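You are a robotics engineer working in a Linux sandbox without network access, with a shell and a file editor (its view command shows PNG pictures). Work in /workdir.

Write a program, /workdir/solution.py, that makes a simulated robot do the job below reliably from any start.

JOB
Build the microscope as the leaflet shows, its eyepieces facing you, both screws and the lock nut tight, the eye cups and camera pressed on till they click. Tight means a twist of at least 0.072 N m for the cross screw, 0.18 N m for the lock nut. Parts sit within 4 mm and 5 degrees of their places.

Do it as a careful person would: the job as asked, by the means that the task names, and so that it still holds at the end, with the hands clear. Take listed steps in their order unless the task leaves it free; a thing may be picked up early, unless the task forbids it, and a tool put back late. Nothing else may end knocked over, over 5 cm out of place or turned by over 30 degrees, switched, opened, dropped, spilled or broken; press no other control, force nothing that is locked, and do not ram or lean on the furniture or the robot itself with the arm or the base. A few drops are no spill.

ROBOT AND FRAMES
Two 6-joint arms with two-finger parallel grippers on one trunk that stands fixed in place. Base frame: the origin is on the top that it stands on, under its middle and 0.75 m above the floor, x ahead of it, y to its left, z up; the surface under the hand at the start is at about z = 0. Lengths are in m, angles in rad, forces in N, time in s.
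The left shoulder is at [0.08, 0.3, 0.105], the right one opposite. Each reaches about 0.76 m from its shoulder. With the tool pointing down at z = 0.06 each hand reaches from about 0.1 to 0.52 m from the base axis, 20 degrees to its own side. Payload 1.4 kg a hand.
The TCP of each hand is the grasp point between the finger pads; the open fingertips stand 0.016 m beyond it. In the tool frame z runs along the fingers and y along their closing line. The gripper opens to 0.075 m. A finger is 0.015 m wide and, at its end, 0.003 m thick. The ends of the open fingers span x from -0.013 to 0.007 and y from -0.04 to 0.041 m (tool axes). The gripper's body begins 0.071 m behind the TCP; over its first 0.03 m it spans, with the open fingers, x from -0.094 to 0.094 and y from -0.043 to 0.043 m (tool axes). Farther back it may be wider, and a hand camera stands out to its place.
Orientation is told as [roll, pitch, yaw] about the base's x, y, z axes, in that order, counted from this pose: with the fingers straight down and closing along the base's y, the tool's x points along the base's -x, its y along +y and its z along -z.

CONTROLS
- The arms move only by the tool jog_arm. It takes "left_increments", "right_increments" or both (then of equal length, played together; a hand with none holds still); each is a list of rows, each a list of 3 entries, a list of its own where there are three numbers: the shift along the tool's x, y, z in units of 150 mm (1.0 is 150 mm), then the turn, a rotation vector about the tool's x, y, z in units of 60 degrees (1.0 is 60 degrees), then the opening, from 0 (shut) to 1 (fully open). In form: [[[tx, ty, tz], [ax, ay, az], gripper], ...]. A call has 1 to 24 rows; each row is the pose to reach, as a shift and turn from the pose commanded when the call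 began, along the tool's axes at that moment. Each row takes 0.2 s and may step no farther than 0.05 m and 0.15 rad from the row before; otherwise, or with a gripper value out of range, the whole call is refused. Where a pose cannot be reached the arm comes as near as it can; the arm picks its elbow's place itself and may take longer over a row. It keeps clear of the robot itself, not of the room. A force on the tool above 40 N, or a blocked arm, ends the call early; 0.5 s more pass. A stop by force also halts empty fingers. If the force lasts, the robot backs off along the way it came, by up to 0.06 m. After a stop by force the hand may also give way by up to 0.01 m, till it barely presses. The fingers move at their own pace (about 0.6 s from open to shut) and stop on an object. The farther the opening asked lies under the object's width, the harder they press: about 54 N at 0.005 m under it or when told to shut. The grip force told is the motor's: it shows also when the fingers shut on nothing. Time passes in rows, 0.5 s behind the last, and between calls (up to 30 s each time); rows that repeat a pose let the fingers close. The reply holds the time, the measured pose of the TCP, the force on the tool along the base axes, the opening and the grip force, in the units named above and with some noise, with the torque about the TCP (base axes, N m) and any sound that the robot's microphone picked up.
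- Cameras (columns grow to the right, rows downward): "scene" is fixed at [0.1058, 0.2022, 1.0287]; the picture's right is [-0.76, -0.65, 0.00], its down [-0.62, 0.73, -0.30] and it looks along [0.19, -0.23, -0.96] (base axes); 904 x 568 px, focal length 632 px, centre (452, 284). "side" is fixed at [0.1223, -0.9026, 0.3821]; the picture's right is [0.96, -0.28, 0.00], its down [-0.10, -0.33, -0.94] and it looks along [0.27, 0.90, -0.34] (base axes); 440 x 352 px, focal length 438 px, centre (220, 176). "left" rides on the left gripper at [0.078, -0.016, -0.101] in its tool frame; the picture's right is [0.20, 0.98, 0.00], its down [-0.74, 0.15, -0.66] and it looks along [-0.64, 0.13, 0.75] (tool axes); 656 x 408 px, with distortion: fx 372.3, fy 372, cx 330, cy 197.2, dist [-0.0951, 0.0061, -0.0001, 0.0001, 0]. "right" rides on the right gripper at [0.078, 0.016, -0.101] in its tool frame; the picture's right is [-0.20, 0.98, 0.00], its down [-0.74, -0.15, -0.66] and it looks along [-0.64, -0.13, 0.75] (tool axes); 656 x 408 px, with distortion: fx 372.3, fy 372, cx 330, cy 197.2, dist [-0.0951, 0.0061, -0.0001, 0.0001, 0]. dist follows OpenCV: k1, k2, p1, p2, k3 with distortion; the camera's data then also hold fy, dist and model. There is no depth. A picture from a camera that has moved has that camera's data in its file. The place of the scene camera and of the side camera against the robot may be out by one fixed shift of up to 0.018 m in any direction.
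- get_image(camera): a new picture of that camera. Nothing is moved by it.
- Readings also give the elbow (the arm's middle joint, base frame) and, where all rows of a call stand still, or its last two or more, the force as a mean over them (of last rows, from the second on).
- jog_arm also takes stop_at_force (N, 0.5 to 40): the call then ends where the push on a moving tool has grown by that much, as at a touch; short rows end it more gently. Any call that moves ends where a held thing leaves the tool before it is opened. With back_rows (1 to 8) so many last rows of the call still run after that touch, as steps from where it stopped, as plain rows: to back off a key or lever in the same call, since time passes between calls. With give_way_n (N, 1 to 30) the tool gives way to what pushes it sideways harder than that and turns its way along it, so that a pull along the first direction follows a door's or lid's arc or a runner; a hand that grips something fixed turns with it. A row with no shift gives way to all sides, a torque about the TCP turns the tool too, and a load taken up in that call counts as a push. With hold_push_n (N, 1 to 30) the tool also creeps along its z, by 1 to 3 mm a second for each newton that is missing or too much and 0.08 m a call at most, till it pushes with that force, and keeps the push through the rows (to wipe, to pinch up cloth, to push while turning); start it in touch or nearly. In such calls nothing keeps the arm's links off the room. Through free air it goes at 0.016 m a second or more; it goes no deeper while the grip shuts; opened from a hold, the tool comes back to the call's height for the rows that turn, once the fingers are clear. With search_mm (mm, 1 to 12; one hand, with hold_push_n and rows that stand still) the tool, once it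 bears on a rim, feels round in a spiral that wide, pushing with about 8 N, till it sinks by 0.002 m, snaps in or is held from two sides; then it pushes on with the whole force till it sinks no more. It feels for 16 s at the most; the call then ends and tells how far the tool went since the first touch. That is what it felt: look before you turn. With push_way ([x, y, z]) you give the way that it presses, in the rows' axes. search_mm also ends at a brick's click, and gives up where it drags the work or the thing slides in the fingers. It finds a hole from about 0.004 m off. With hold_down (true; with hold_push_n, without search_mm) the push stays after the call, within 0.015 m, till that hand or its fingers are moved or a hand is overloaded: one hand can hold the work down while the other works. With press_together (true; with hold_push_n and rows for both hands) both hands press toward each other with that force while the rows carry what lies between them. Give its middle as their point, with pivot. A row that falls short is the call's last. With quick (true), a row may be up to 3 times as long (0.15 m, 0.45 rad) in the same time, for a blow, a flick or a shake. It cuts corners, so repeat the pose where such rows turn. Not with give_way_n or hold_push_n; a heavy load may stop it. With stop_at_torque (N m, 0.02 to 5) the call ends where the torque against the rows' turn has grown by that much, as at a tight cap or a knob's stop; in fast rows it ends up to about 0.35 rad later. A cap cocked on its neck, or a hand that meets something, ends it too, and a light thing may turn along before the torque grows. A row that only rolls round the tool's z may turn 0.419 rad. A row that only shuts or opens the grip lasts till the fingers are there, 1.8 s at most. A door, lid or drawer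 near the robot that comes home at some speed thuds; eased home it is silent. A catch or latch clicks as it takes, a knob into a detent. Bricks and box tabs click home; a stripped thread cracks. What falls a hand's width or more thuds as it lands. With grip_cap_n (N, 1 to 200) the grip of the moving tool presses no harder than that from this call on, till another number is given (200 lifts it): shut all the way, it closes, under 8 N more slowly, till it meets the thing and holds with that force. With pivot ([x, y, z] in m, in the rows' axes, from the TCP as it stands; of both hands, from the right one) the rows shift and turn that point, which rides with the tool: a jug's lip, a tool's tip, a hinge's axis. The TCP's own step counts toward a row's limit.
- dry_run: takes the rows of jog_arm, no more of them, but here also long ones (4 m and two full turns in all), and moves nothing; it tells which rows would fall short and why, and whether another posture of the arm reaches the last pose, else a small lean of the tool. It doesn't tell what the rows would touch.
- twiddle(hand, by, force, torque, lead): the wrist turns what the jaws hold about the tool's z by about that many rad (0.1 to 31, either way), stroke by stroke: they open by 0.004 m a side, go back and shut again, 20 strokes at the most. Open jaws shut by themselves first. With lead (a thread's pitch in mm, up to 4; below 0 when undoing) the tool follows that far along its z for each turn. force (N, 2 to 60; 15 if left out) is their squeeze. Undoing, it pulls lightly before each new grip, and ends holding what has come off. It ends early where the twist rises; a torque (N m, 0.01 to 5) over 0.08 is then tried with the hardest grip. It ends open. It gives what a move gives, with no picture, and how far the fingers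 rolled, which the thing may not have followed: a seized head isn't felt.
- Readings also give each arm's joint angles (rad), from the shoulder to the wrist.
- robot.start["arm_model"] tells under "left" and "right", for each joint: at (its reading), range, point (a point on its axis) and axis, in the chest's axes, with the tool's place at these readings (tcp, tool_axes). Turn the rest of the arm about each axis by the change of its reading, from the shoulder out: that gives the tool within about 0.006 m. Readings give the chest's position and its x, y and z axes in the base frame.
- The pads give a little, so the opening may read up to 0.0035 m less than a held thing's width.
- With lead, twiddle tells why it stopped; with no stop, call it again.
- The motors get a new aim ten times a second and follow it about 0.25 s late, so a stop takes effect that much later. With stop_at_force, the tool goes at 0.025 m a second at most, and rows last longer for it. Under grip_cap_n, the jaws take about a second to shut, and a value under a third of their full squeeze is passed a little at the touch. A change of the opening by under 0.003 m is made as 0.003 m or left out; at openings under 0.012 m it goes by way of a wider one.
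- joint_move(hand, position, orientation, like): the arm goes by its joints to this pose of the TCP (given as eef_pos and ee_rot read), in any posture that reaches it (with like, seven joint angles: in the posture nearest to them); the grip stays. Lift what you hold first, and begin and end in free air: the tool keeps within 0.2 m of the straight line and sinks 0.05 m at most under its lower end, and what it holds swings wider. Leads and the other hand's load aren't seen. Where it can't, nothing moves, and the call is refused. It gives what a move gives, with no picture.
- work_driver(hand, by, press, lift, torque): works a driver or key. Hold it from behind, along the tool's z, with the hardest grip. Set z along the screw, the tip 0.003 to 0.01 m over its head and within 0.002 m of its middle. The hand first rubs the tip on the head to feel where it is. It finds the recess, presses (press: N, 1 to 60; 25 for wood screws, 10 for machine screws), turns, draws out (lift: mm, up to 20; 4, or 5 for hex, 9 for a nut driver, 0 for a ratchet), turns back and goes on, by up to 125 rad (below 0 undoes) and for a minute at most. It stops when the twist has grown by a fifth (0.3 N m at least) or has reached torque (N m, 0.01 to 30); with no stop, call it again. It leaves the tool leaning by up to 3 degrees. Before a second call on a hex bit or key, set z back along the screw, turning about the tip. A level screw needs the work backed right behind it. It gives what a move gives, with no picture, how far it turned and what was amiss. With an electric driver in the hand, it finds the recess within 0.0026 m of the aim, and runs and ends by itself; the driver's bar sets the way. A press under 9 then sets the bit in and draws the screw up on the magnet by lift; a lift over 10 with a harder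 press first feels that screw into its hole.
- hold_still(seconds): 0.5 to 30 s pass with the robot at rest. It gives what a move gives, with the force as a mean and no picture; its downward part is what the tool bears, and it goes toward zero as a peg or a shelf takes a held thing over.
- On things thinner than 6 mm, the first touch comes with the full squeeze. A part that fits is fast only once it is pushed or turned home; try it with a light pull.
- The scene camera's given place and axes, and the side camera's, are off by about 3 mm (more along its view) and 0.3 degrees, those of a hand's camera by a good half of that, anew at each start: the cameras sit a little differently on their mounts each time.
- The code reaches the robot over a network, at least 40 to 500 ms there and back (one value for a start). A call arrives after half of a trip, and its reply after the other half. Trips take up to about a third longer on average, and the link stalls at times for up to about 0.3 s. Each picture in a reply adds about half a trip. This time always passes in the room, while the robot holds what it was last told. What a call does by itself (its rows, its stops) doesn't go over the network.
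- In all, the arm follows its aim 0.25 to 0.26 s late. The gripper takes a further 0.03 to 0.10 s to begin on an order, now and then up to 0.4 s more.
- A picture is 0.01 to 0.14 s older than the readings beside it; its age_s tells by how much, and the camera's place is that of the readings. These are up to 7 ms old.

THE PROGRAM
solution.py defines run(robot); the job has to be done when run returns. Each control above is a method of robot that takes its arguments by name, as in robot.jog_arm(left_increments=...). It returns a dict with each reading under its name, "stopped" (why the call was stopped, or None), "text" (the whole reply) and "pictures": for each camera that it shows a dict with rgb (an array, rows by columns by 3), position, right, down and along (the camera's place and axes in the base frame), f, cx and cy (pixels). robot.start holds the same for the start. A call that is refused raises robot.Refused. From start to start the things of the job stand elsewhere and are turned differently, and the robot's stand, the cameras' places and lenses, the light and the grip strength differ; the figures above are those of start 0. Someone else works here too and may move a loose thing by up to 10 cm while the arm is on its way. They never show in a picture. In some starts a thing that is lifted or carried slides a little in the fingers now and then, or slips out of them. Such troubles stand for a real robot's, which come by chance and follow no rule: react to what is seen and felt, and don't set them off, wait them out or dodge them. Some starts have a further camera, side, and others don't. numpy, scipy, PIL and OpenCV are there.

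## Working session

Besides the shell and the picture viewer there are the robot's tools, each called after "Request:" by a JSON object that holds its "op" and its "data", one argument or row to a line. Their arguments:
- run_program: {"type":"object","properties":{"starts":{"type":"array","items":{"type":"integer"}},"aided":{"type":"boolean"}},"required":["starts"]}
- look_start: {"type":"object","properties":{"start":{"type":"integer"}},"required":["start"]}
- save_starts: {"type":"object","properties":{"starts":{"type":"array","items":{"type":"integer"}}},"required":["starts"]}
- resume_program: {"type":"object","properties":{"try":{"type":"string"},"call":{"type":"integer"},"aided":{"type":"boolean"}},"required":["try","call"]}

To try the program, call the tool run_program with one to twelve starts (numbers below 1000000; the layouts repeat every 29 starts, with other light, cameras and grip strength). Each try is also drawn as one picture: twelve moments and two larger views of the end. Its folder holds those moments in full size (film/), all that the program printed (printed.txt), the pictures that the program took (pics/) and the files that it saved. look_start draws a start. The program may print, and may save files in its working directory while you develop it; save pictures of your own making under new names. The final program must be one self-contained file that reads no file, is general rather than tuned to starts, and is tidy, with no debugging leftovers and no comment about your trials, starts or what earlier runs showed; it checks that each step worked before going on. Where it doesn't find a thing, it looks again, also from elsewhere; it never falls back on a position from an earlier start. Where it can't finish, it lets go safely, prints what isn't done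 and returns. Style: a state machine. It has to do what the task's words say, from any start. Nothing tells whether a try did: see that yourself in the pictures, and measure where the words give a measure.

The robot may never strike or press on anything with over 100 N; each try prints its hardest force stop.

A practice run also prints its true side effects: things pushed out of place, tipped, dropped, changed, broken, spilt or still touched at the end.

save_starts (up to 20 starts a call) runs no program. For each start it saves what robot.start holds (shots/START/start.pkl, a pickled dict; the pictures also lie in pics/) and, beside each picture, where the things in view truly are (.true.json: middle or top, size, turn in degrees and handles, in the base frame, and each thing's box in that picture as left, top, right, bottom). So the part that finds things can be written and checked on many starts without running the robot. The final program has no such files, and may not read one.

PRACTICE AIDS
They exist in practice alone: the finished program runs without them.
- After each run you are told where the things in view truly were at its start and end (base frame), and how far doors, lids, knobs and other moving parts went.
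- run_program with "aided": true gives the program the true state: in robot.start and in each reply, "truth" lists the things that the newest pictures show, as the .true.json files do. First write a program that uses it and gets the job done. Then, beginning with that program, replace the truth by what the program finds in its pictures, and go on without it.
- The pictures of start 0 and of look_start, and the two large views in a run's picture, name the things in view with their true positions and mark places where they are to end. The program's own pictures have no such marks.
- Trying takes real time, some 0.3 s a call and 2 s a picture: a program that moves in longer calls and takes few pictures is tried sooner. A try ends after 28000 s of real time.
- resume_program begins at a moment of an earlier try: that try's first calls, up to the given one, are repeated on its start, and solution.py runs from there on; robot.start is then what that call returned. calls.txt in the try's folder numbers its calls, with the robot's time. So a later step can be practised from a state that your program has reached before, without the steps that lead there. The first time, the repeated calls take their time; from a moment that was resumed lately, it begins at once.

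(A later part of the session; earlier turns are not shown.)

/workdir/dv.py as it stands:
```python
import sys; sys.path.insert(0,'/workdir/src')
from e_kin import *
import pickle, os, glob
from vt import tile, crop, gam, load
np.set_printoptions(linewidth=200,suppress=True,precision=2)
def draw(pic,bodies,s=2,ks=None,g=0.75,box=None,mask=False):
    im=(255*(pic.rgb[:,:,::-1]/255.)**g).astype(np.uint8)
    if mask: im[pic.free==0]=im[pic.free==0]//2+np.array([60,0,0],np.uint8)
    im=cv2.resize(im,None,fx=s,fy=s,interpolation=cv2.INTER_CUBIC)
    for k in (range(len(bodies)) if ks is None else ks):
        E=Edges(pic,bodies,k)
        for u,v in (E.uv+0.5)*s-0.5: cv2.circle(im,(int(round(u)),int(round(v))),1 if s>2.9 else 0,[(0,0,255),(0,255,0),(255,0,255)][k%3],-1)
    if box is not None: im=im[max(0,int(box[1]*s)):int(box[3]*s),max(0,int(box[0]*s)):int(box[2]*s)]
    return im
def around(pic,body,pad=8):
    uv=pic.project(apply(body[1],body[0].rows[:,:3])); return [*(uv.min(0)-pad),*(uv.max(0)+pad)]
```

View /workdir/v/a.png

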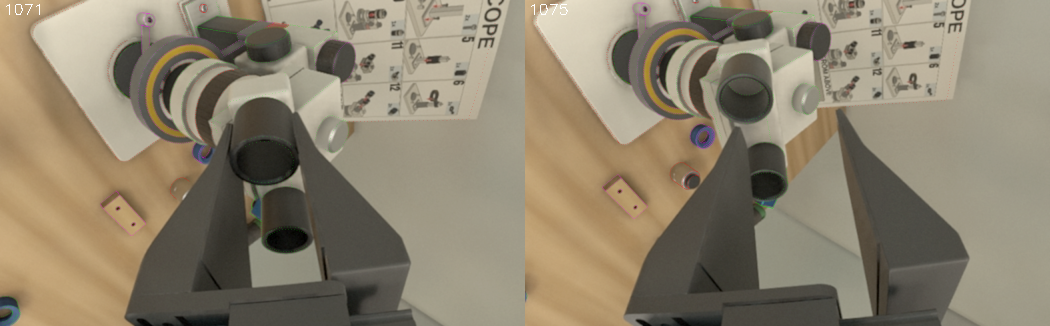

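```bash
cd /workdir; wc -l src/*.py; cat rs.sh; cat dev.py; cat fixes.py
```

```text
   126 src/a_geom.py
   187 src/b_shape.py
   162 src/c_parts.py
   216 src/d_picture.py
   125 src/e_kin.py
   179 src/f_belief.py
   181 src/g_world.py
   234 src/h_find.py
   122 src/h_space.py
   252 src/i_plan.py
   140 src/j_arm.py
   190 src/k_hands.py
   117 src/l_fit.py
   101 src/m_turn.py
   102 src/o_job.py
  2434 total
#!/bin/sh
# rs.sh TRY CALL UPTO [fixname]: write a solution.py that resumes the job (TRY - = fresh)
if [ "$1" = - ]; then R=None; else R="('$1',$2)"; fi
printf "import sys; sys.path.insert(0,'/workdir')\nfrom fixes import *\ndef run(robot): go(robot,$R,$3,${4:-None})\n" > /workdir/solution.py
# dev harness: call counting, checkpoints, overlays, truth
import sys,os,pickle,json,time,io
sys.path[:0]=['/workdir','/workdir/src']
import importlib
MODS=sorted(f[:-3] for f in os.listdir('/workdir/src') if f.endswith('.py'))
top=importlib.import_module(MODS[-1]); globals().update({k:v for k,v in vars(top).items() if not k.startswith('__')})
import dv
from t6 import KN,truth_pose,things_of,LEAF,desc
def fmt(x):
    if isinstance(x,np.ndarray):
        if x.shape==(6,): return '[%s|%s]'%(' '.join('%.1f'%(v*1e3) for v in x[:3]),' '.join('%.1f'%(v/DEG) for v in x[3:]))
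        return '['+' '.join('%.3g'%v for v in x.ravel())+']'
    return '%.4g'%x if isinstance(x,float) else str(x)
class Rob:
    def __init__(s,robot): s.r,s.n,s.start,s.Refused,s.t,s.truth=robot,0,robot.start,robot.Refused,0,None; s.log=open('log.txt','w')
    def __getattr__(s,k):
        def f(**kw):
            s.n+=1; r=getattr(s.r,k)(**kw); s.t=r.get('time_s',s.t)
            if 'truth' in r: s.truth=things_of(r['truth'])
            ex=[l for l in r.get('text','').split('\n') if not l.startswith(('time_s','left_','right_','chest','stops so far')) and 'joints allow' not in l and k!='get_image']
            if ex: s.note('   !',' / '.join(ex)[:400])
            return r
        return f
    def note(s,*a): print(s.n,*map(fmt,a),file=s.log,flush=True)
R=[None]
def _note(*a): R[0].note(*a) if R[0] else print(*map(fmt,a))
for m in MODS:
    if hasattr(sys.modules[m],'note'): sys.modules[m].note=_note
note=_note
NAMED={}
for k,v in list(globals().items()):
    if isinstance(v,Kind):
        NAMED[k]=v; NAMED[k+'.s']=v.shape
        for i,g in enumerate(v.grips): NAMED[f'{k}.g{i}']=g
for i,st in enumerate(STEPS): NAMED[f'st{i}']=st
IDS={id(v):k for k,v in NAMED.items()}
class Pk(pickle.Pickler):
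    def persistent_id(s,o): return 'robot' if isinstance(o,Rob) else 'blanks' if type(o) is dict and isinstance(o.get('right'),Picture) else IDS.get(id(o))
class Up(pickle.Unpickler):
    def persistent_load(s,k): return R[0] if k=='robot' else World.blanks if k=='blanks' else NAMED[k]
World.blanks={h:Picture(pickle.load(open('/workdir/shots/1/start.pkl','rb'))['pictures'][h]) for h in HANDS}
def save(obj,tag):
    os.makedirs('ck',exist_ok=True); Pk(open(f'ck/{R[0].n}.pkl','wb')).dump(obj); note('== checkpoint',tag,'t=%.0f'%R[0].t)
def restore(path):
    if R[0] is not None: R[0].n=int(os.path.basename(path)[:-4])
    return Up(open(path,'rb')).load()
import zlib
_view,_follow=World.view,World.follow
def view(w,data,name):
    if R[0] is not None:
        f=io.BytesIO(); d=dict(data); d['rgb']=cv2.imencode('.png',np.asarray(d['rgb']))[1]; Pk(f).dump((w,d,name)); os.makedirs('o',exist_ok=True)
        open(f'o/{R[0].n or name}.z','wb').write(zlib.compress(f.getvalue(),1))
    return _view(w,data,name)
def brief(v): return ' '.join(f'{t.kind.name.split()[-1][:5]}:{v.amount[t]:.0f}/{q:.2f}' for t,q in v.quality.items())
def follow(w,v,*a,**k):
    _follow(w,v,*a,**k)
    if R[0] is not None: note('  look',brief(v))
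    return v
World.view,World.follow=view,follow
def rundir(r):
    import glob; r=str(r); return glob.glob(f'/workdir/runs/{int(r.split("_")[0]):03d}_start{r.split("_")[1] if "_" in r else "*"}')[0]
def replay(r,n):
    while str(n).isdigit() and int(n)>0 and not os.path.exists(f'{rundir(r)}/o/{n}.z'): n=int(n)-1
    w,d,name=Up(io.BytesIO(zlib.decompress(open(f'{rundir(r)}/o/{n}.z','rb').read()))).load(); d['rgb']=cv2.imdecode(d['rgb'],1)
    return w,d,name
def start(robot):
    R[0]=Rob(robot); return R[0]
def from_truth(w,truth):
    for t in truth:
        k=KN.get(t['name'])
        if k is None: continue
        T=truth_pose(t,k)
        if any(x.kind is k and norm(apply(x.T,k.shape.centre)-apply(T,k.shape.centre))<0.012 for x in w.known()): continue
        x=next((x for x in w.things if x.kind is k and not x.known),None)
        if x: x.put(T,1.5*MM,1.5 if k.folds or k is SCREW else .1)
import o_job,traceback
o_job.desc=desc
UPTO=[99]
def _ck(job):
    job.trouble=job.__dict__.get('trouble')
    save(job,'%s next=%s'%(job.step and job.step.name,job.state and job.state.__name__))
    if len(job.built)-1>=UPTO[0]: job.state=None
o_job.checkpoint=_ck
def go(robot,resume=None,upto=99,fix=None):
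    rob=start(robot); UPTO[0]=upto
    try:
        job=restore(f'/workdir/runs/{resume[0]}/ck/{resume[1]}.pkl') if resume else Job(rob)
        if fix: job=fix(job,rob) or job
        job.run()
    except Exception: note(traceback.format_exc())
Lost.__reduce__=lambda s:(Lost,(s.thing,))
Arm.clicked=False
Thing.play=np.zeros((6,6))
Tool.slack=0.0
World.refused=[]
if os.getcwd()=='/workdir' and os.path.exists('v/a.png'): os.remove('v/a.png')
from dev import *
def old(x,rob):
    H,built,st=x; J=Job.__new__(Job); J.hands,J.world,J.built,J.troubles,J.errands=H,H.world,built,0,0
    built['column'].reset(H.world.base,STEPS[3].seat.copy(),loosely(COLUMN.shape,.1*MM,.05))
    J.errand=Errand.__new__(Errand); J.errand.thing=st; J.state=J.turn
    st.reset(H.world.base,STEPS[4].seat@mm(0,0,5),loosely(SCREW.shape,.2*MM,.05))
    return J
def again(J,rob):
    J.state,J.troubles,J.errands=J.plan,0,0
def head1(J,rob):
    again(J,rob); w=J.world
    h=next(t for t in w.things if t.kind is HEAD); h.local=h.local@mm(0,-6.5,0)
    J.built['zoom barrel'].local=STEPS[11].seat.copy()
```

```bash
cd /workdir; cat src/o_job.py src/l_fit.py
```

```text
from m_turn import *
# ---------------------------------------------------------------------------------------------
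# The job, as a state machine. Each state is a method that gives the next one.


class Job:
    MOST_TROUBLES = 10

    def __init__(self, robot):
        self.hands = Hands(robot)
        self.world = self.hands.world
        self.built, self.errand, self.troubles, self.errands = {"base": self.world.base}, None, 0, 0
        self.state = self.survey

    @property
    def step(self):
        return next((step for step in STEPS if step.name not in self.built), None)

    @property
    def carrier(self):
        return self.built[self.step.carrier]

    def run(self):
        while self.state:
            try:
                self.state = self.state()
            except Trouble as trouble:
                note("TROUBLE", trouble)
                self.trouble, self.troubles = trouble, self.troubles + 1
                self.state = self.recover if self.troubles < self.MOST_TROUBLES else self.give_up
            checkpoint(self)

    def survey(self):
        self.hands.survey()
        return self.plan

    def plan(self):
        if self.step is None:
            return self.finish
        things = [thing for thing in self.world.things if thing.kind is self.step.kind and thing.parent is None]
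        if not any(thing.known for thing in things):
            self.hands.find(things[:1], things[0].T[:2, 3])
            if not things[0].known:
                raise Trouble("no %s is found" % self.step.kind.name)
        self.errand = Fetching(self.world, self.step, self.carrier).errand(self.errands < 3)
        self.errands += 1
        if self.errand is None or self.errands > 20:
            raise Trouble("there is no way to get at the %s" % self.step.name)
        note("errand", self.step.name, self.errand.thing.kind.name, self.errand.fits, desc(self.errand.pick), desc(self.errand.goal), self.errand.goal.T[:2, 3])
        return self.take

    def take(self):
        self.hands.pick(self.errand.thing, self.errand.pick)
        return self.fit if self.errand.fits else self.set_down

    def set_down(self):
        self.hands.put(self.errand.goal)
        return self.plan

    def fit(self):
        fitting = Fitting(self.hands, self.step, self.carrier, self.errand.goal)
        fitting.insert()
        if self.step.clicks:
            fitting.click()
        fitting.let_go()
        return self.turn if self.step.thread else self.accept

    def turn(self):
        Turning(self.hands, self.step, self.carrier, self.errand.thing).run()
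        return self.accept

    def accept(self):
        thing, step = self.errand.thing, self.step
        thing.measure(self.carrier, twist(inv(thing.local) @ step.seat), step.play)
        thing.play = step.play
        self.built[step.name], self.troubles, self.errands = thing, 0, 0
        return self.plan

    def recover(self):
        if any(arm.held for arm in self.hands.arms.values()):
            return None
        if isinstance(self.trouble, Lost):
            thing = self.trouble.thing
            thing.known = False
            self.hands.find([thing], thing.T[:2, 3])
        return self.plan

    def give_up(self):
        return None

    def finish(self):
        for hand in HANDS:
            self.hands.park(hand)
        return None


def checkpoint(job):
    pass


def desc(stance):
    return ""
from k_hands import *
# ---------------------------------------------------------------------------------------------
# Fitting a held part into or over its seat.


class Fitting:
    def __init__(self, hands, step, carrier, stance):
        self.hands, self.step, self.carrier, self.stance = hands, step, carrier, stance
        self.arm = hands.arms[stance.hand]
        self.thing = self.arm.held
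        self.seat = step.seat @ min(step.kind.turns, key=lambda turn: norm(carrier.T @ step.seat @ turn - stance.T))

    @property
    def axis(self):
        return (self.carrier.T @ self.seat)[:3, 2]

    def goal(self, height):
        return self.carrier.T @ self.seat @ shift(0, 0, height) @ inv(self.thing.local)

    def offset(self):
        return twist(inv(self.carrier.T @ self.seat) @ self.thing.T)

    def look(self, near=True):
        """Near its seat, a part's shadow may be taken for it."""
        if not self.hands.look(self.arm.hand, self.thing if near else None).shows(self.thing):
            note("held thing not seen")

    def look_in_touch(self):
        """The wrist bends under a load, and the part may slide in the fingers."""
        tool = self.arm.tool
        tool.loosen(40 * tool.wobble())
        self.thing.loosen(loosely(self.thing.shape, 0.4 * MM, 0.7))
        self.carrier.loosen(self.carrier.play / 2)
        self.look()
        tool.loosen(40 * tool.wobble())

    def hover(self):
        arm, depth = self.arm, self.step.depth
        arm.glide([self.goal(depth + 4 * MM)], 4 * MM)
        self.look()
        arm.settle(self.goal(depth + 3 * MM), 0.35 * MM, self.thing.local[:3, 3], self.axis)
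        note("hover", self.offset(), np.sqrt(np.diag(self.thing.doubt(self.carrier))), arm.force)

    def press(self, push, rows, **options):
        arm = self.arm
        arm.play([arm.aim] * rows, hold_push_n=push, push_way=(arm.aim[:3, :3].T @ -self.axis).tolist(), **options)
        arm.aim, arm.lead = arm.told, np.zeros(6)

    def sunk(self):
        self.look_in_touch()
        note("seen", self.offset() - [0, 0, self.step.depth, 0, 0, 0], self.arm.force)
        return self.step.depth - self.offset()[2]

    def insert(self):
        arm, step = self.arm, self.step
        arm.clicked = False
        arm.travel(arm.joints_for(self.goal(step.depth + HOVER)))
        self.look(False)
        arm.settle(self.goal(step.depth + HOVER), 2 * MM, self.thing.local[:3, 3], self.axis)
        for attempt in range(6):
            self.hover()
            if self.enter(attempt) and self.slide():
                return
            arm.glide([pose(self.axis * (step.depth + 4 * MM - self.offset()[2])) @ arm.tool.T], 4 * MM)
            self.look_in_touch()
        raise Trouble("the %s does not go in" % step.name)

    def enter(self, attempt):
        """Brings the part's end into the seat. Feeling round would tip a part that is held high, so that comes later."""
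        arm, step = self.arm, self.step
        way, low = min(step.depth - step.short, 5 * MM), self.stance.grip.T[2, 3] < 45 * MM
        if not (low and attempt):
            arm.glide([self.goal(step.depth - way - 2 * MM)], 1.5 * MM)
            note("probe", self.offset() - [0, 0, step.depth, 0, 0, 0], arm.force)
            if self.sunk() > 0.5 * way:
                return True
        if low or attempt > 1:
            self.press(6, 2, search_mm=4 if low else 2)
        return self.sunk() > 0.5 * way

    def slide(self):
        """Takes the part the rest of the way, and tells whether it got there."""
        arm, step = self.arm, self.step
        while self.offset()[2] > step.short + 0.02:
            height = self.offset()[2]
            arm.glide([self.goal(max(height - 0.04, step.short + 0.01))], 6 * MM)
            self.look_in_touch()
            note("slid", self.offset(), arm.force)
            if self.offset()[2] > height - 5 * MM:
                return False
        arm.glide([self.goal(step.short - 2 * MM)], 3 * MM)
        self.look_in_touch()
        note("home", self.offset(), arm.force)
        return self.offset()[2] < step.short + (5 * MM if step.clicks else 2.5 * MM)

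    def click(self):
        """Presses harder and harder till the click is heard."""
        for push in (5, 9, 13, 18, 24, 30):
            if self.arm.clicked:
                return
            self.press(push, 8)
            self.look_in_touch()
            note("pressed", push, self.offset(), self.arm.force)
        if not self.arm.clicked:
            raise Trouble("the %s does not click" % self.step.name)

    def let_go(self):
        self.hands.release(self.arm, self.stance, self.carrier)
        self.thing.reset(self.carrier, self.step.seat @ shift(0, 0, self.step.thread.travel if self.step.thread else 0),
                         loosely(self.thing.shape, 1.5 * MM, np.array([2, 2, 2 if self.step.kind.folds else 0.1])))
        self.hands.withdraw(self.arm, self.stance)
        view = self.hands.look(self.arm.hand)
        note("result", view.shows(self.thing), twist(inv(self.step.seat) @ self.thing.local), np.sqrt(np.diag(self.thing.doubt(self.carrier))))
        if self.step.depth < 5 * MM:
            self.thing.loosen(loosely(self.thing.shape, 1 * MM, 1))
            view = self.hands.inspect(self.thing.T[:3, 3], lambda ray: abs(ray[2] + 0.3))
            note("side", view.shows(self.thing), twist(inv(self.step.seat) @ self.thing.local), np.sqrt(np.diag(self.thing.doubt(self.carrier))))
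```

```bash
cd /workdir; cat src/k_hands.py src/j_arm.py
```

```text
from j_arm import *
# ---------------------------------------------------------------------------------------------
# Looking, picking and putting.


class Lost(Trouble):
    """A thing is not where it was believed to be."""

    def __init__(self, thing):
        super().__init__("the %s is not in its place" % thing.kind.name)
        self.thing = thing


POSTURES = [rz(heading * DEG) @ ry(-lean * DEG) @ DOWN @ rz(roll * DEG)
            for heading in range(0, 360, 20) for lean in (0, 15, 30, 45) for roll in (0, 45, -45, 90, -90, 135, -135, 180)
            if lean or not roll]
LOOKOUTS = np.array([(0.5, 0.3), (0.2, 0.3), (0.18, 0.1), (0.45, 0.1), (0.47, -0.12), (0.17, -0.1), (0.18, -0.29), (0.48, -0.3)])


class Hands:
    def __init__(self, robot):
        self.robot, self.world = robot, World(robot.start)
        self.arms = {hand: Arm(robot, self.world, hand) for hand in HANDS}

    def look(self, camera, steady=None):
        data = self.robot.get_image(camera=camera)["pictures"][camera]
        if camera in self.arms:
            self.arms[camera].read_picture(data)
        return self.world.follow(self.world.view(data, camera), steady)

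    def park(self, hand):
        arm = self.arms[hand]
        if np.abs(arm.tool.q - PARK[hand]).max() > 0.1:
            arm.travel(PARK[hand], FULL, self.world.unknown_height())

    def use(self, hand):
        self.park(OTHER[hand])
        return self.arms[hand]

    def viewpoint(self, hand, point, distances, wish, floor=0.0):
        """Joints at which the hand's camera looks at a point. wish gives a cost for the line of sight."""
        tool, options = self.world.tools[hand], []
        space = Space(self.world, hand, [(t.shape, t.T) for t in self.world.known()], True, floor)
        ray = MOUNT[hand][:3, :3] @ unit(np.array([0, -0.18, 1]))
        for k, distance in enumerate(distances):
            for R in POSTURES:
                T = pose(point) @ R @ pose(-MOUNT[hand][:3, 3] - ray * distance)
                q = tool.rough_joints(T) if T[2, 3] > floor + 0.03 else None
                if joint_room(q) > 0.1:
                    options.append((wish(R[:3, :3] @ ray) + 0.15 * norm(q - tool.q) + 0.2 * k, len(options), q))
        return next((q for _, _, q in sorted(options)[:150] if min(space.gaps(q, FULL)) > 0.02), None)

    def inspect(self, point, wish, hand="right"):
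        """Looks at a point from near by with a hand's camera."""
        q = self.viewpoint(hand, point, (0.17, 0.21, 0.26), wish)
        if q is not None:
            self.use(hand).travel(q, FULL)
        return self.look(hand)

    def search(self, camera, fallen=False):
        search = Search(self.world, self.look(camera))
        search.run(fallen)
        return search.strangers

    def search_at(self, point, distance, slant=(0, 0), fallen=False):
        """Searches round a point of the table with a hand's camera. Gives the places of what it can't name."""
        floor, sight = self.world.unknown_height(), unit(np.r_[slant, -1.0])
        for hand in HANDS if point[1] < 0.08 else HANDS[::-1]:
            q = self.viewpoint(hand, np.r_[point[:2], 0], distance + np.arange(4) * 0.05, lambda ray: angle_between(ray, sight), floor)
            if q is not None:
                self.use(hand).travel(q, FULL, floor)
                return self.search(hand, fallen)
        return []

    def survey(self):
        """Looks over the whole table."""
        for camera in ("scene", *HANDS):
            search = Search(self.world, self.world.follow(self.world.view(self.robot.start["pictures"][camera], camera)))
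            search.run()
        for hand, arm in self.arms.items():
            arm.play(joint_rows(hand, arm.tool.q, arm.tool.q - (0, 0.4, 0, 0, 0, 0)))
            self.park(hand)
        self.search("scene")
        self.find([self.world.base], np.array([0.35, -0.3]))
        for point in self.lookouts():
            self.search_at(point, 0.3)
        self.find(self.world.things[:-3], self.world.base.T[:2, 3])

    def lookouts(self):
        base = self.world.base
        return np.clip(LOOKOUTS + (0, base.T[1, 3] if base.known else -0.25), -0.75, 0.6)

    def find(self, things, near):
        """Searches round a place, then wherever something unnamed lies, from new sides till the things are found."""
        for distance, slant in ((0.26, (0, 0)), (0.2, (0.5, -0.4)), (0.24, (0.3, 0.7))):
            if all(thing.known for thing in things):
                return
            strangers, seen = self.search_at(near, distance, slant, True), [near]
            if not all(thing.known for thing in things):
                for hand in HANDS:
                    self.park(hand)
                strangers += self.search("scene", True)
            while not all(thing.known for thing in things):
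                places = [(norm(p[:2] - near) + cost, p[:2]) for group, cost in ((strangers, 0), (self.lookouts(), 0.3)) for p in group
                          if min(norm(p[:2] - other) for other in seen) > 0.07 and p[0] < 0.7]
                if not places:
                    break
                seen.append(min(places, key=lambda place: place[0])[1])
                strangers += self.search_at(seen[-1], distance, slant, True)

    def pick(self, thing, stance):
        """A thing that the coming hand sees badly is first checked from above."""
        arm, grip, middle = self.use(stance.hand), stance.grip.T, apply(stance.T, thing.shape.centre)
        thing.relabel(min((thing.T @ turn for turn in thing.kind.turns), key=lambda T: norm(T - stance.T)))

        def goal(back):
            return pose(stance.way * back) @ thing.T @ grip

        def check_place():
            if np.linalg.norm(apply(thing.T, thing.kind.skin) - apply(stance.T, thing.kind.skin), axis=1).max() > 8 * MM:
                raise Trouble("the %s has moved" % thing.kind.name)

        def seen(checked):
            view = self.look(arm.hand, thing if checked else None)
            check_place()
            return view.quality.get(thing, checked) > (0.2 if checked else SEEN)

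        grazing = unit((goal(0) @ MOUNT[arm.hand])[:3, 3] - middle)[2] < 0.45
        for checked in (True,) if grazing else (False, True):
            if checked and not self.inspect(middle, lambda ray: 2 * ray[2], arm.hand).shows(thing):
                raise Lost(thing)
            check_place()
            arm.travel(arm.joints_for(goal(APPROACH)), stance.opening)
            if seen(checked):
                break
        else:
            raise Lost(thing)
        arm.settle(goal(APPROACH), 2 * MM)
        arm.glide([goal(14 * MM)])
        seen(True)
        arm.settle(goal(14 * MM), 1 * MM)
        arm.glide([goal(0)], 5 * MM)
        arm.settle(goal(0), 0.7 * MM)
        width = arm.grip(0, thing.kind.squeeze)
        note("grip", thing.kind.name, width, twist(inv(goal(0)) @ arm.tool.T))
        if abs(width - stance.grip.width + 1.5 * MM) > 3.5 * MM:
            arm.grip(stance.opening)
            arm.glide([goal(APPROACH)])
            raise Lost(thing)
        self.clasp(arm, thing, grip)
        arm.glide([pose(UP * HOVER) @ arm.tool.T], 5 * MM)

    def clasp(self, arm, thing, grip):
        """Takes in that the closing fingers have centred the thing and squared it to themselves."""
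        thing.attach(arm.tool)
        A = adjoint(inv(thing.local))
        thing.loosen(A @ spread(np.array([0.3, 3, 0.3]) * MM, np.array([2, 0.5, 2])) @ A.T)
        axes = np.eye(6)[[1, 3, 5]]
        arm.tool.measure(thing, axes @ twist(thing.local @ grip), np.diag([0.3 * MM, 0.5 * DEG, 0.5 * DEG]) ** 2, axes)
        arm.tool.load = thing.kind.mass

    def release(self, arm, stance, parent):
        thing = arm.held
        thing.attach(parent)
        arm.tool.load = 0.0
        arm.grip(stance.opening)
        return thing

    def withdraw(self, arm, stance):
        T = arm.tool.T
        arm.glide([pose(stance.way * 8 * MM) @ T], 4 * MM)
        arm.glide([pose(stance.way * APPROACH) @ T])

    def put(self, stance):
        """Sets the held thing down on the table."""
        arm = self.arms[stance.hand]
        thing = arm.held

        def goal(height):
            return pose(UP * height) @ stance.T @ inv(thing.local)

        arm.travel(arm.joints_for(goal(HOVER)))
        self.look(arm.hand)
        arm.settle(goal(HOVER), 2 * MM)
        arm.glide([goal(4 * MM), goal(-1.5 * MM)], 4 * MM)
        note("put", thing.kind.name, twist(inv(stance.T) @ thing.T))
        self.release(arm, stance, None)
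        thing.put(shift(*(thing.T - stance.T)[:2, 3], 0) @ stance.T, 1.5 * MM, 2 if thing.kind.folds else 0.1)
        self.withdraw(arm, stance)
        self.look(arm.hand)
from i_plan import *
# ---------------------------------------------------------------------------------------------
# Moving an arm. Goals are true poses of the tool; what is sent is in terms of its readings.

FULL = 75 * MM


class Trouble(Exception):
    """Something has not gone as planned."""


class Arm:
    def __init__(self, robot, world, hand):
        self.robot, self.world, self.hand, self.tool = robot, world, hand, world.tools[hand]
        self.aim = self.told = told_pose(robot.start, hand)
        self.opening, self.cap, self.reply, self.clicked = FULL, 200, robot.start, False
        self.lead, self.camera_offsets = np.zeros(6), []
        self.read_picture(robot.start["pictures"][hand])

    def read_picture(self, data):
        """A picture's camera data are a newer reading of the pose, with a small fixed offset."""
        T = camera_pose(data) @ inv(MOUNT[self.hand])
        self.camera_offsets.append(T[:3, 3] - told_pose(self.reply, self.hand)[:3, 3])
        self.told = pose(-np.median(self.camera_offsets, 0)) @ T
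        self.tool.read(self.told)

    @property
    def held(self):
        return next((thing for thing in self.world.known() if thing.parent is self.tool), None)

    @property
    def force(self):
        return np.array(self.reply[self.hand + "_wrist_force"])

    def play(self, goals, **options):
        """Sends poses as rows, and tells whether all of them were played."""
        poses = [self.aim]
        for T in goals:
            x = twist(inv(poses[-1]) @ T)
            n = int(max(norm(x[:3]) / 0.045, norm(x[3:]) / 0.14)) + 1
            poses += [poses[-1] @ nudge(x * (i + 1) / n) for i in range(n)]
        for k in range(1, len(poses), 20):
            steps = [twist(inv(self.aim) @ T) for T in poses[k:k + 20]]
            rows = [[(x[:3] / 0.15).tolist(), (x[3:] / (60 * DEG)).tolist(), self.opening / FULL] for x in steps]
            self.reply = self.robot.jog_arm(**{self.hand + "_increments": rows}, **options)
            azimuths = np.array([wrist_azimuth(self.hand, T) for T in poses[k:k + 20]])
            swings = [a for a in azimuths[-1] - azimuths if abs(a) > 0.6 * DEG]
            self.aim, self.told = poses[k:k + 20][-1], told_pose(self.reply, self.hand)
            self.tool.read(self.told, swings[-1] if swings else 0.0)
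            self.tool.width = self.reply[self.hand + "_gripper_width"]
            self.clicked |= "click" in self.reply["text"]
            if self.reply["stopped"] or "out of reach" in self.reply["text"] or "would meet" in self.reply["text"]:
                self.aim, self.lead = self.told, np.zeros(6)
                return False
        return True

    def joints_for(self, T):
        q = self.tool.joints_for(T)
        if joint_room(q) < -0.03:
            raise Trouble("the %s arm does not reach" % self.hand)
        return q

    def command(self, T):
        """The pose to ask for so that the tool truly comes to T."""
        X = forward(self.hand, self.joints_for(T))
        return pose(X[:3, 3] + self.lead[:3], rotation(self.lead[3:]) @ X[:3, :3])

    def glide(self, goals, pace=0.01, **options):
        """Goes along straight lines through the goals, by pace metres a row."""
        poses = []
        for start, T in zip([self.tool.T] + goals, goals):
            x = twist(inv(start) @ T)
            n = int(max(norm(x[:3]) / pace, norm(x[3:]) / min(10 * pace, 0.12))) + 1
            poses += [self.command(between(start, T, (k + 1) / n)) for k in range(n)]
        return self.play(poses, **options)

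    def settle(self, T, tolerance, point=(0, 0, 0), axis=UP):
        """Creeps to T till a point of the tool is within tolerance of its place there, and less nearly along an axis.

        Small shifts come out more exactly than turns do, so the tool is turned only where it has to be.
        Where something holds it up, it doesn't push on."""
        tries = []
        for _ in range(8):
            q, place = self.joints_for(T), apply(self.told, point)
            X = forward(self.hand, q)
            error, turn = apply(X, point) - place, rotvec(X[:3, :3] @ self.told[:3, :3].T)
            turn = 0.8 * turn * (norm(turn) > 0.5 * DEG + 5 * tolerance)
            if norm(error - 0.5 * axis * (axis @ error)) < tolerance and not turn.any() or norm(self.aim[:3, 3] - X[:3, 3]) > 0.025:
                break
            tries.append((norm(error), self.aim))
            if len(tries) > 2 and 1 * MM < tries[-1][0] > 0.6 * tries[-3][0]:
                note("   held up", error * 1000)
                self.play([tries[-3][1]])
                break
            swing = wrist_azimuth(self.hand, pose(error) @ self.told) - self.tool.q[0]
            q[0] += (self.tool.slack + math.copysign(Tool.PLAY, swing)) * (abs(swing) > 0.04 * DEG)
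            self.play([pose(apply(forward(self.hand, q), point) - place) @ about(place, nudge(np.r_[0, 0, 0, turn])) @ self.aim])
        self.keep_aim(T)

    def keep_aim(self, T):
        """Takes the present command as the one that brings the tool to T."""
        X = forward(self.hand, self.joints_for(T))
        self.lead = np.r_[self.aim[:3, 3] - X[:3, 3], rotvec(self.aim[:3, :3] @ X[:3, :3].T)]

    def travel(self, q, opening=None, floor=0.0):
        """Goes to these joint readings on a path that is clear of everything."""
        held = self.held
        space = Space(self.world, self.hand, [(t.shape, t.T) for t in self.world.known() if t is not held], floor=floor)
        if held:
            path = space.path(self.tool.q, q, self.tool.width, apply(held.local, held.kind.skin))
        else:
            self.opening = self.opening if opening is None else opening
            path = space.path(self.tool.q, q, max(self.opening, self.tool.width))
        if path is None:
            raise Trouble("the %s arm finds no free path" % self.hand)
        poses, start = [], inverse(self.hand, self.aim)
        for a, b in zip([self.tool.q if start is None else start] + path, path):
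            poses += joint_rows(self.hand, a, b)
        self.lead = np.zeros(6)
        if not self.play(poses) and np.abs(self.tool.q - q).max() > 0.06:
            self.world.refused.append((self.hand, q))
            raise Trouble("the %s arm was stopped on its way" % self.hand)
        self.aim = between(self.aim, self.told, 0.25)

    def grip(self, opening, cap=None, then=(), **options):
        """Opens or shuts the fingers, then goes on through some poses. Gives the width."""
        self.opening = opening
        if cap is not None and cap != self.cap:
            self.cap = options["grip_cap_n"] = cap
        self.play([self.aim, *then], **options)
        return self.tool.width


def joint_rows(hand, a, b):
    """Tool poses along a line of joint angles, with a gentle start and end."""
    frames = [forward(hand, a + (b - a) * s) for s in np.linspace(0, 1, 13)]
    steps = np.array([twist(inv(A) @ B) for A, B in zip(frames, frames[1:])])
    rows = 12 * max(np.linalg.norm(steps[:, :3], axis=1).max() / 0.04, np.linalg.norm(steps[:, 3:], axis=1).max() / 0.125)
    speeds = np.r_[0.25, 0.6, np.ones(max(math.ceil(rows - 1.7), 0)), 0.55, 0.22, 0.08] if rows > 0.35 else np.ones(1)
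    return [forward(hand, a + (b - a) * s) for s in np.cumsum(speeds) / speeds.sum()]
```

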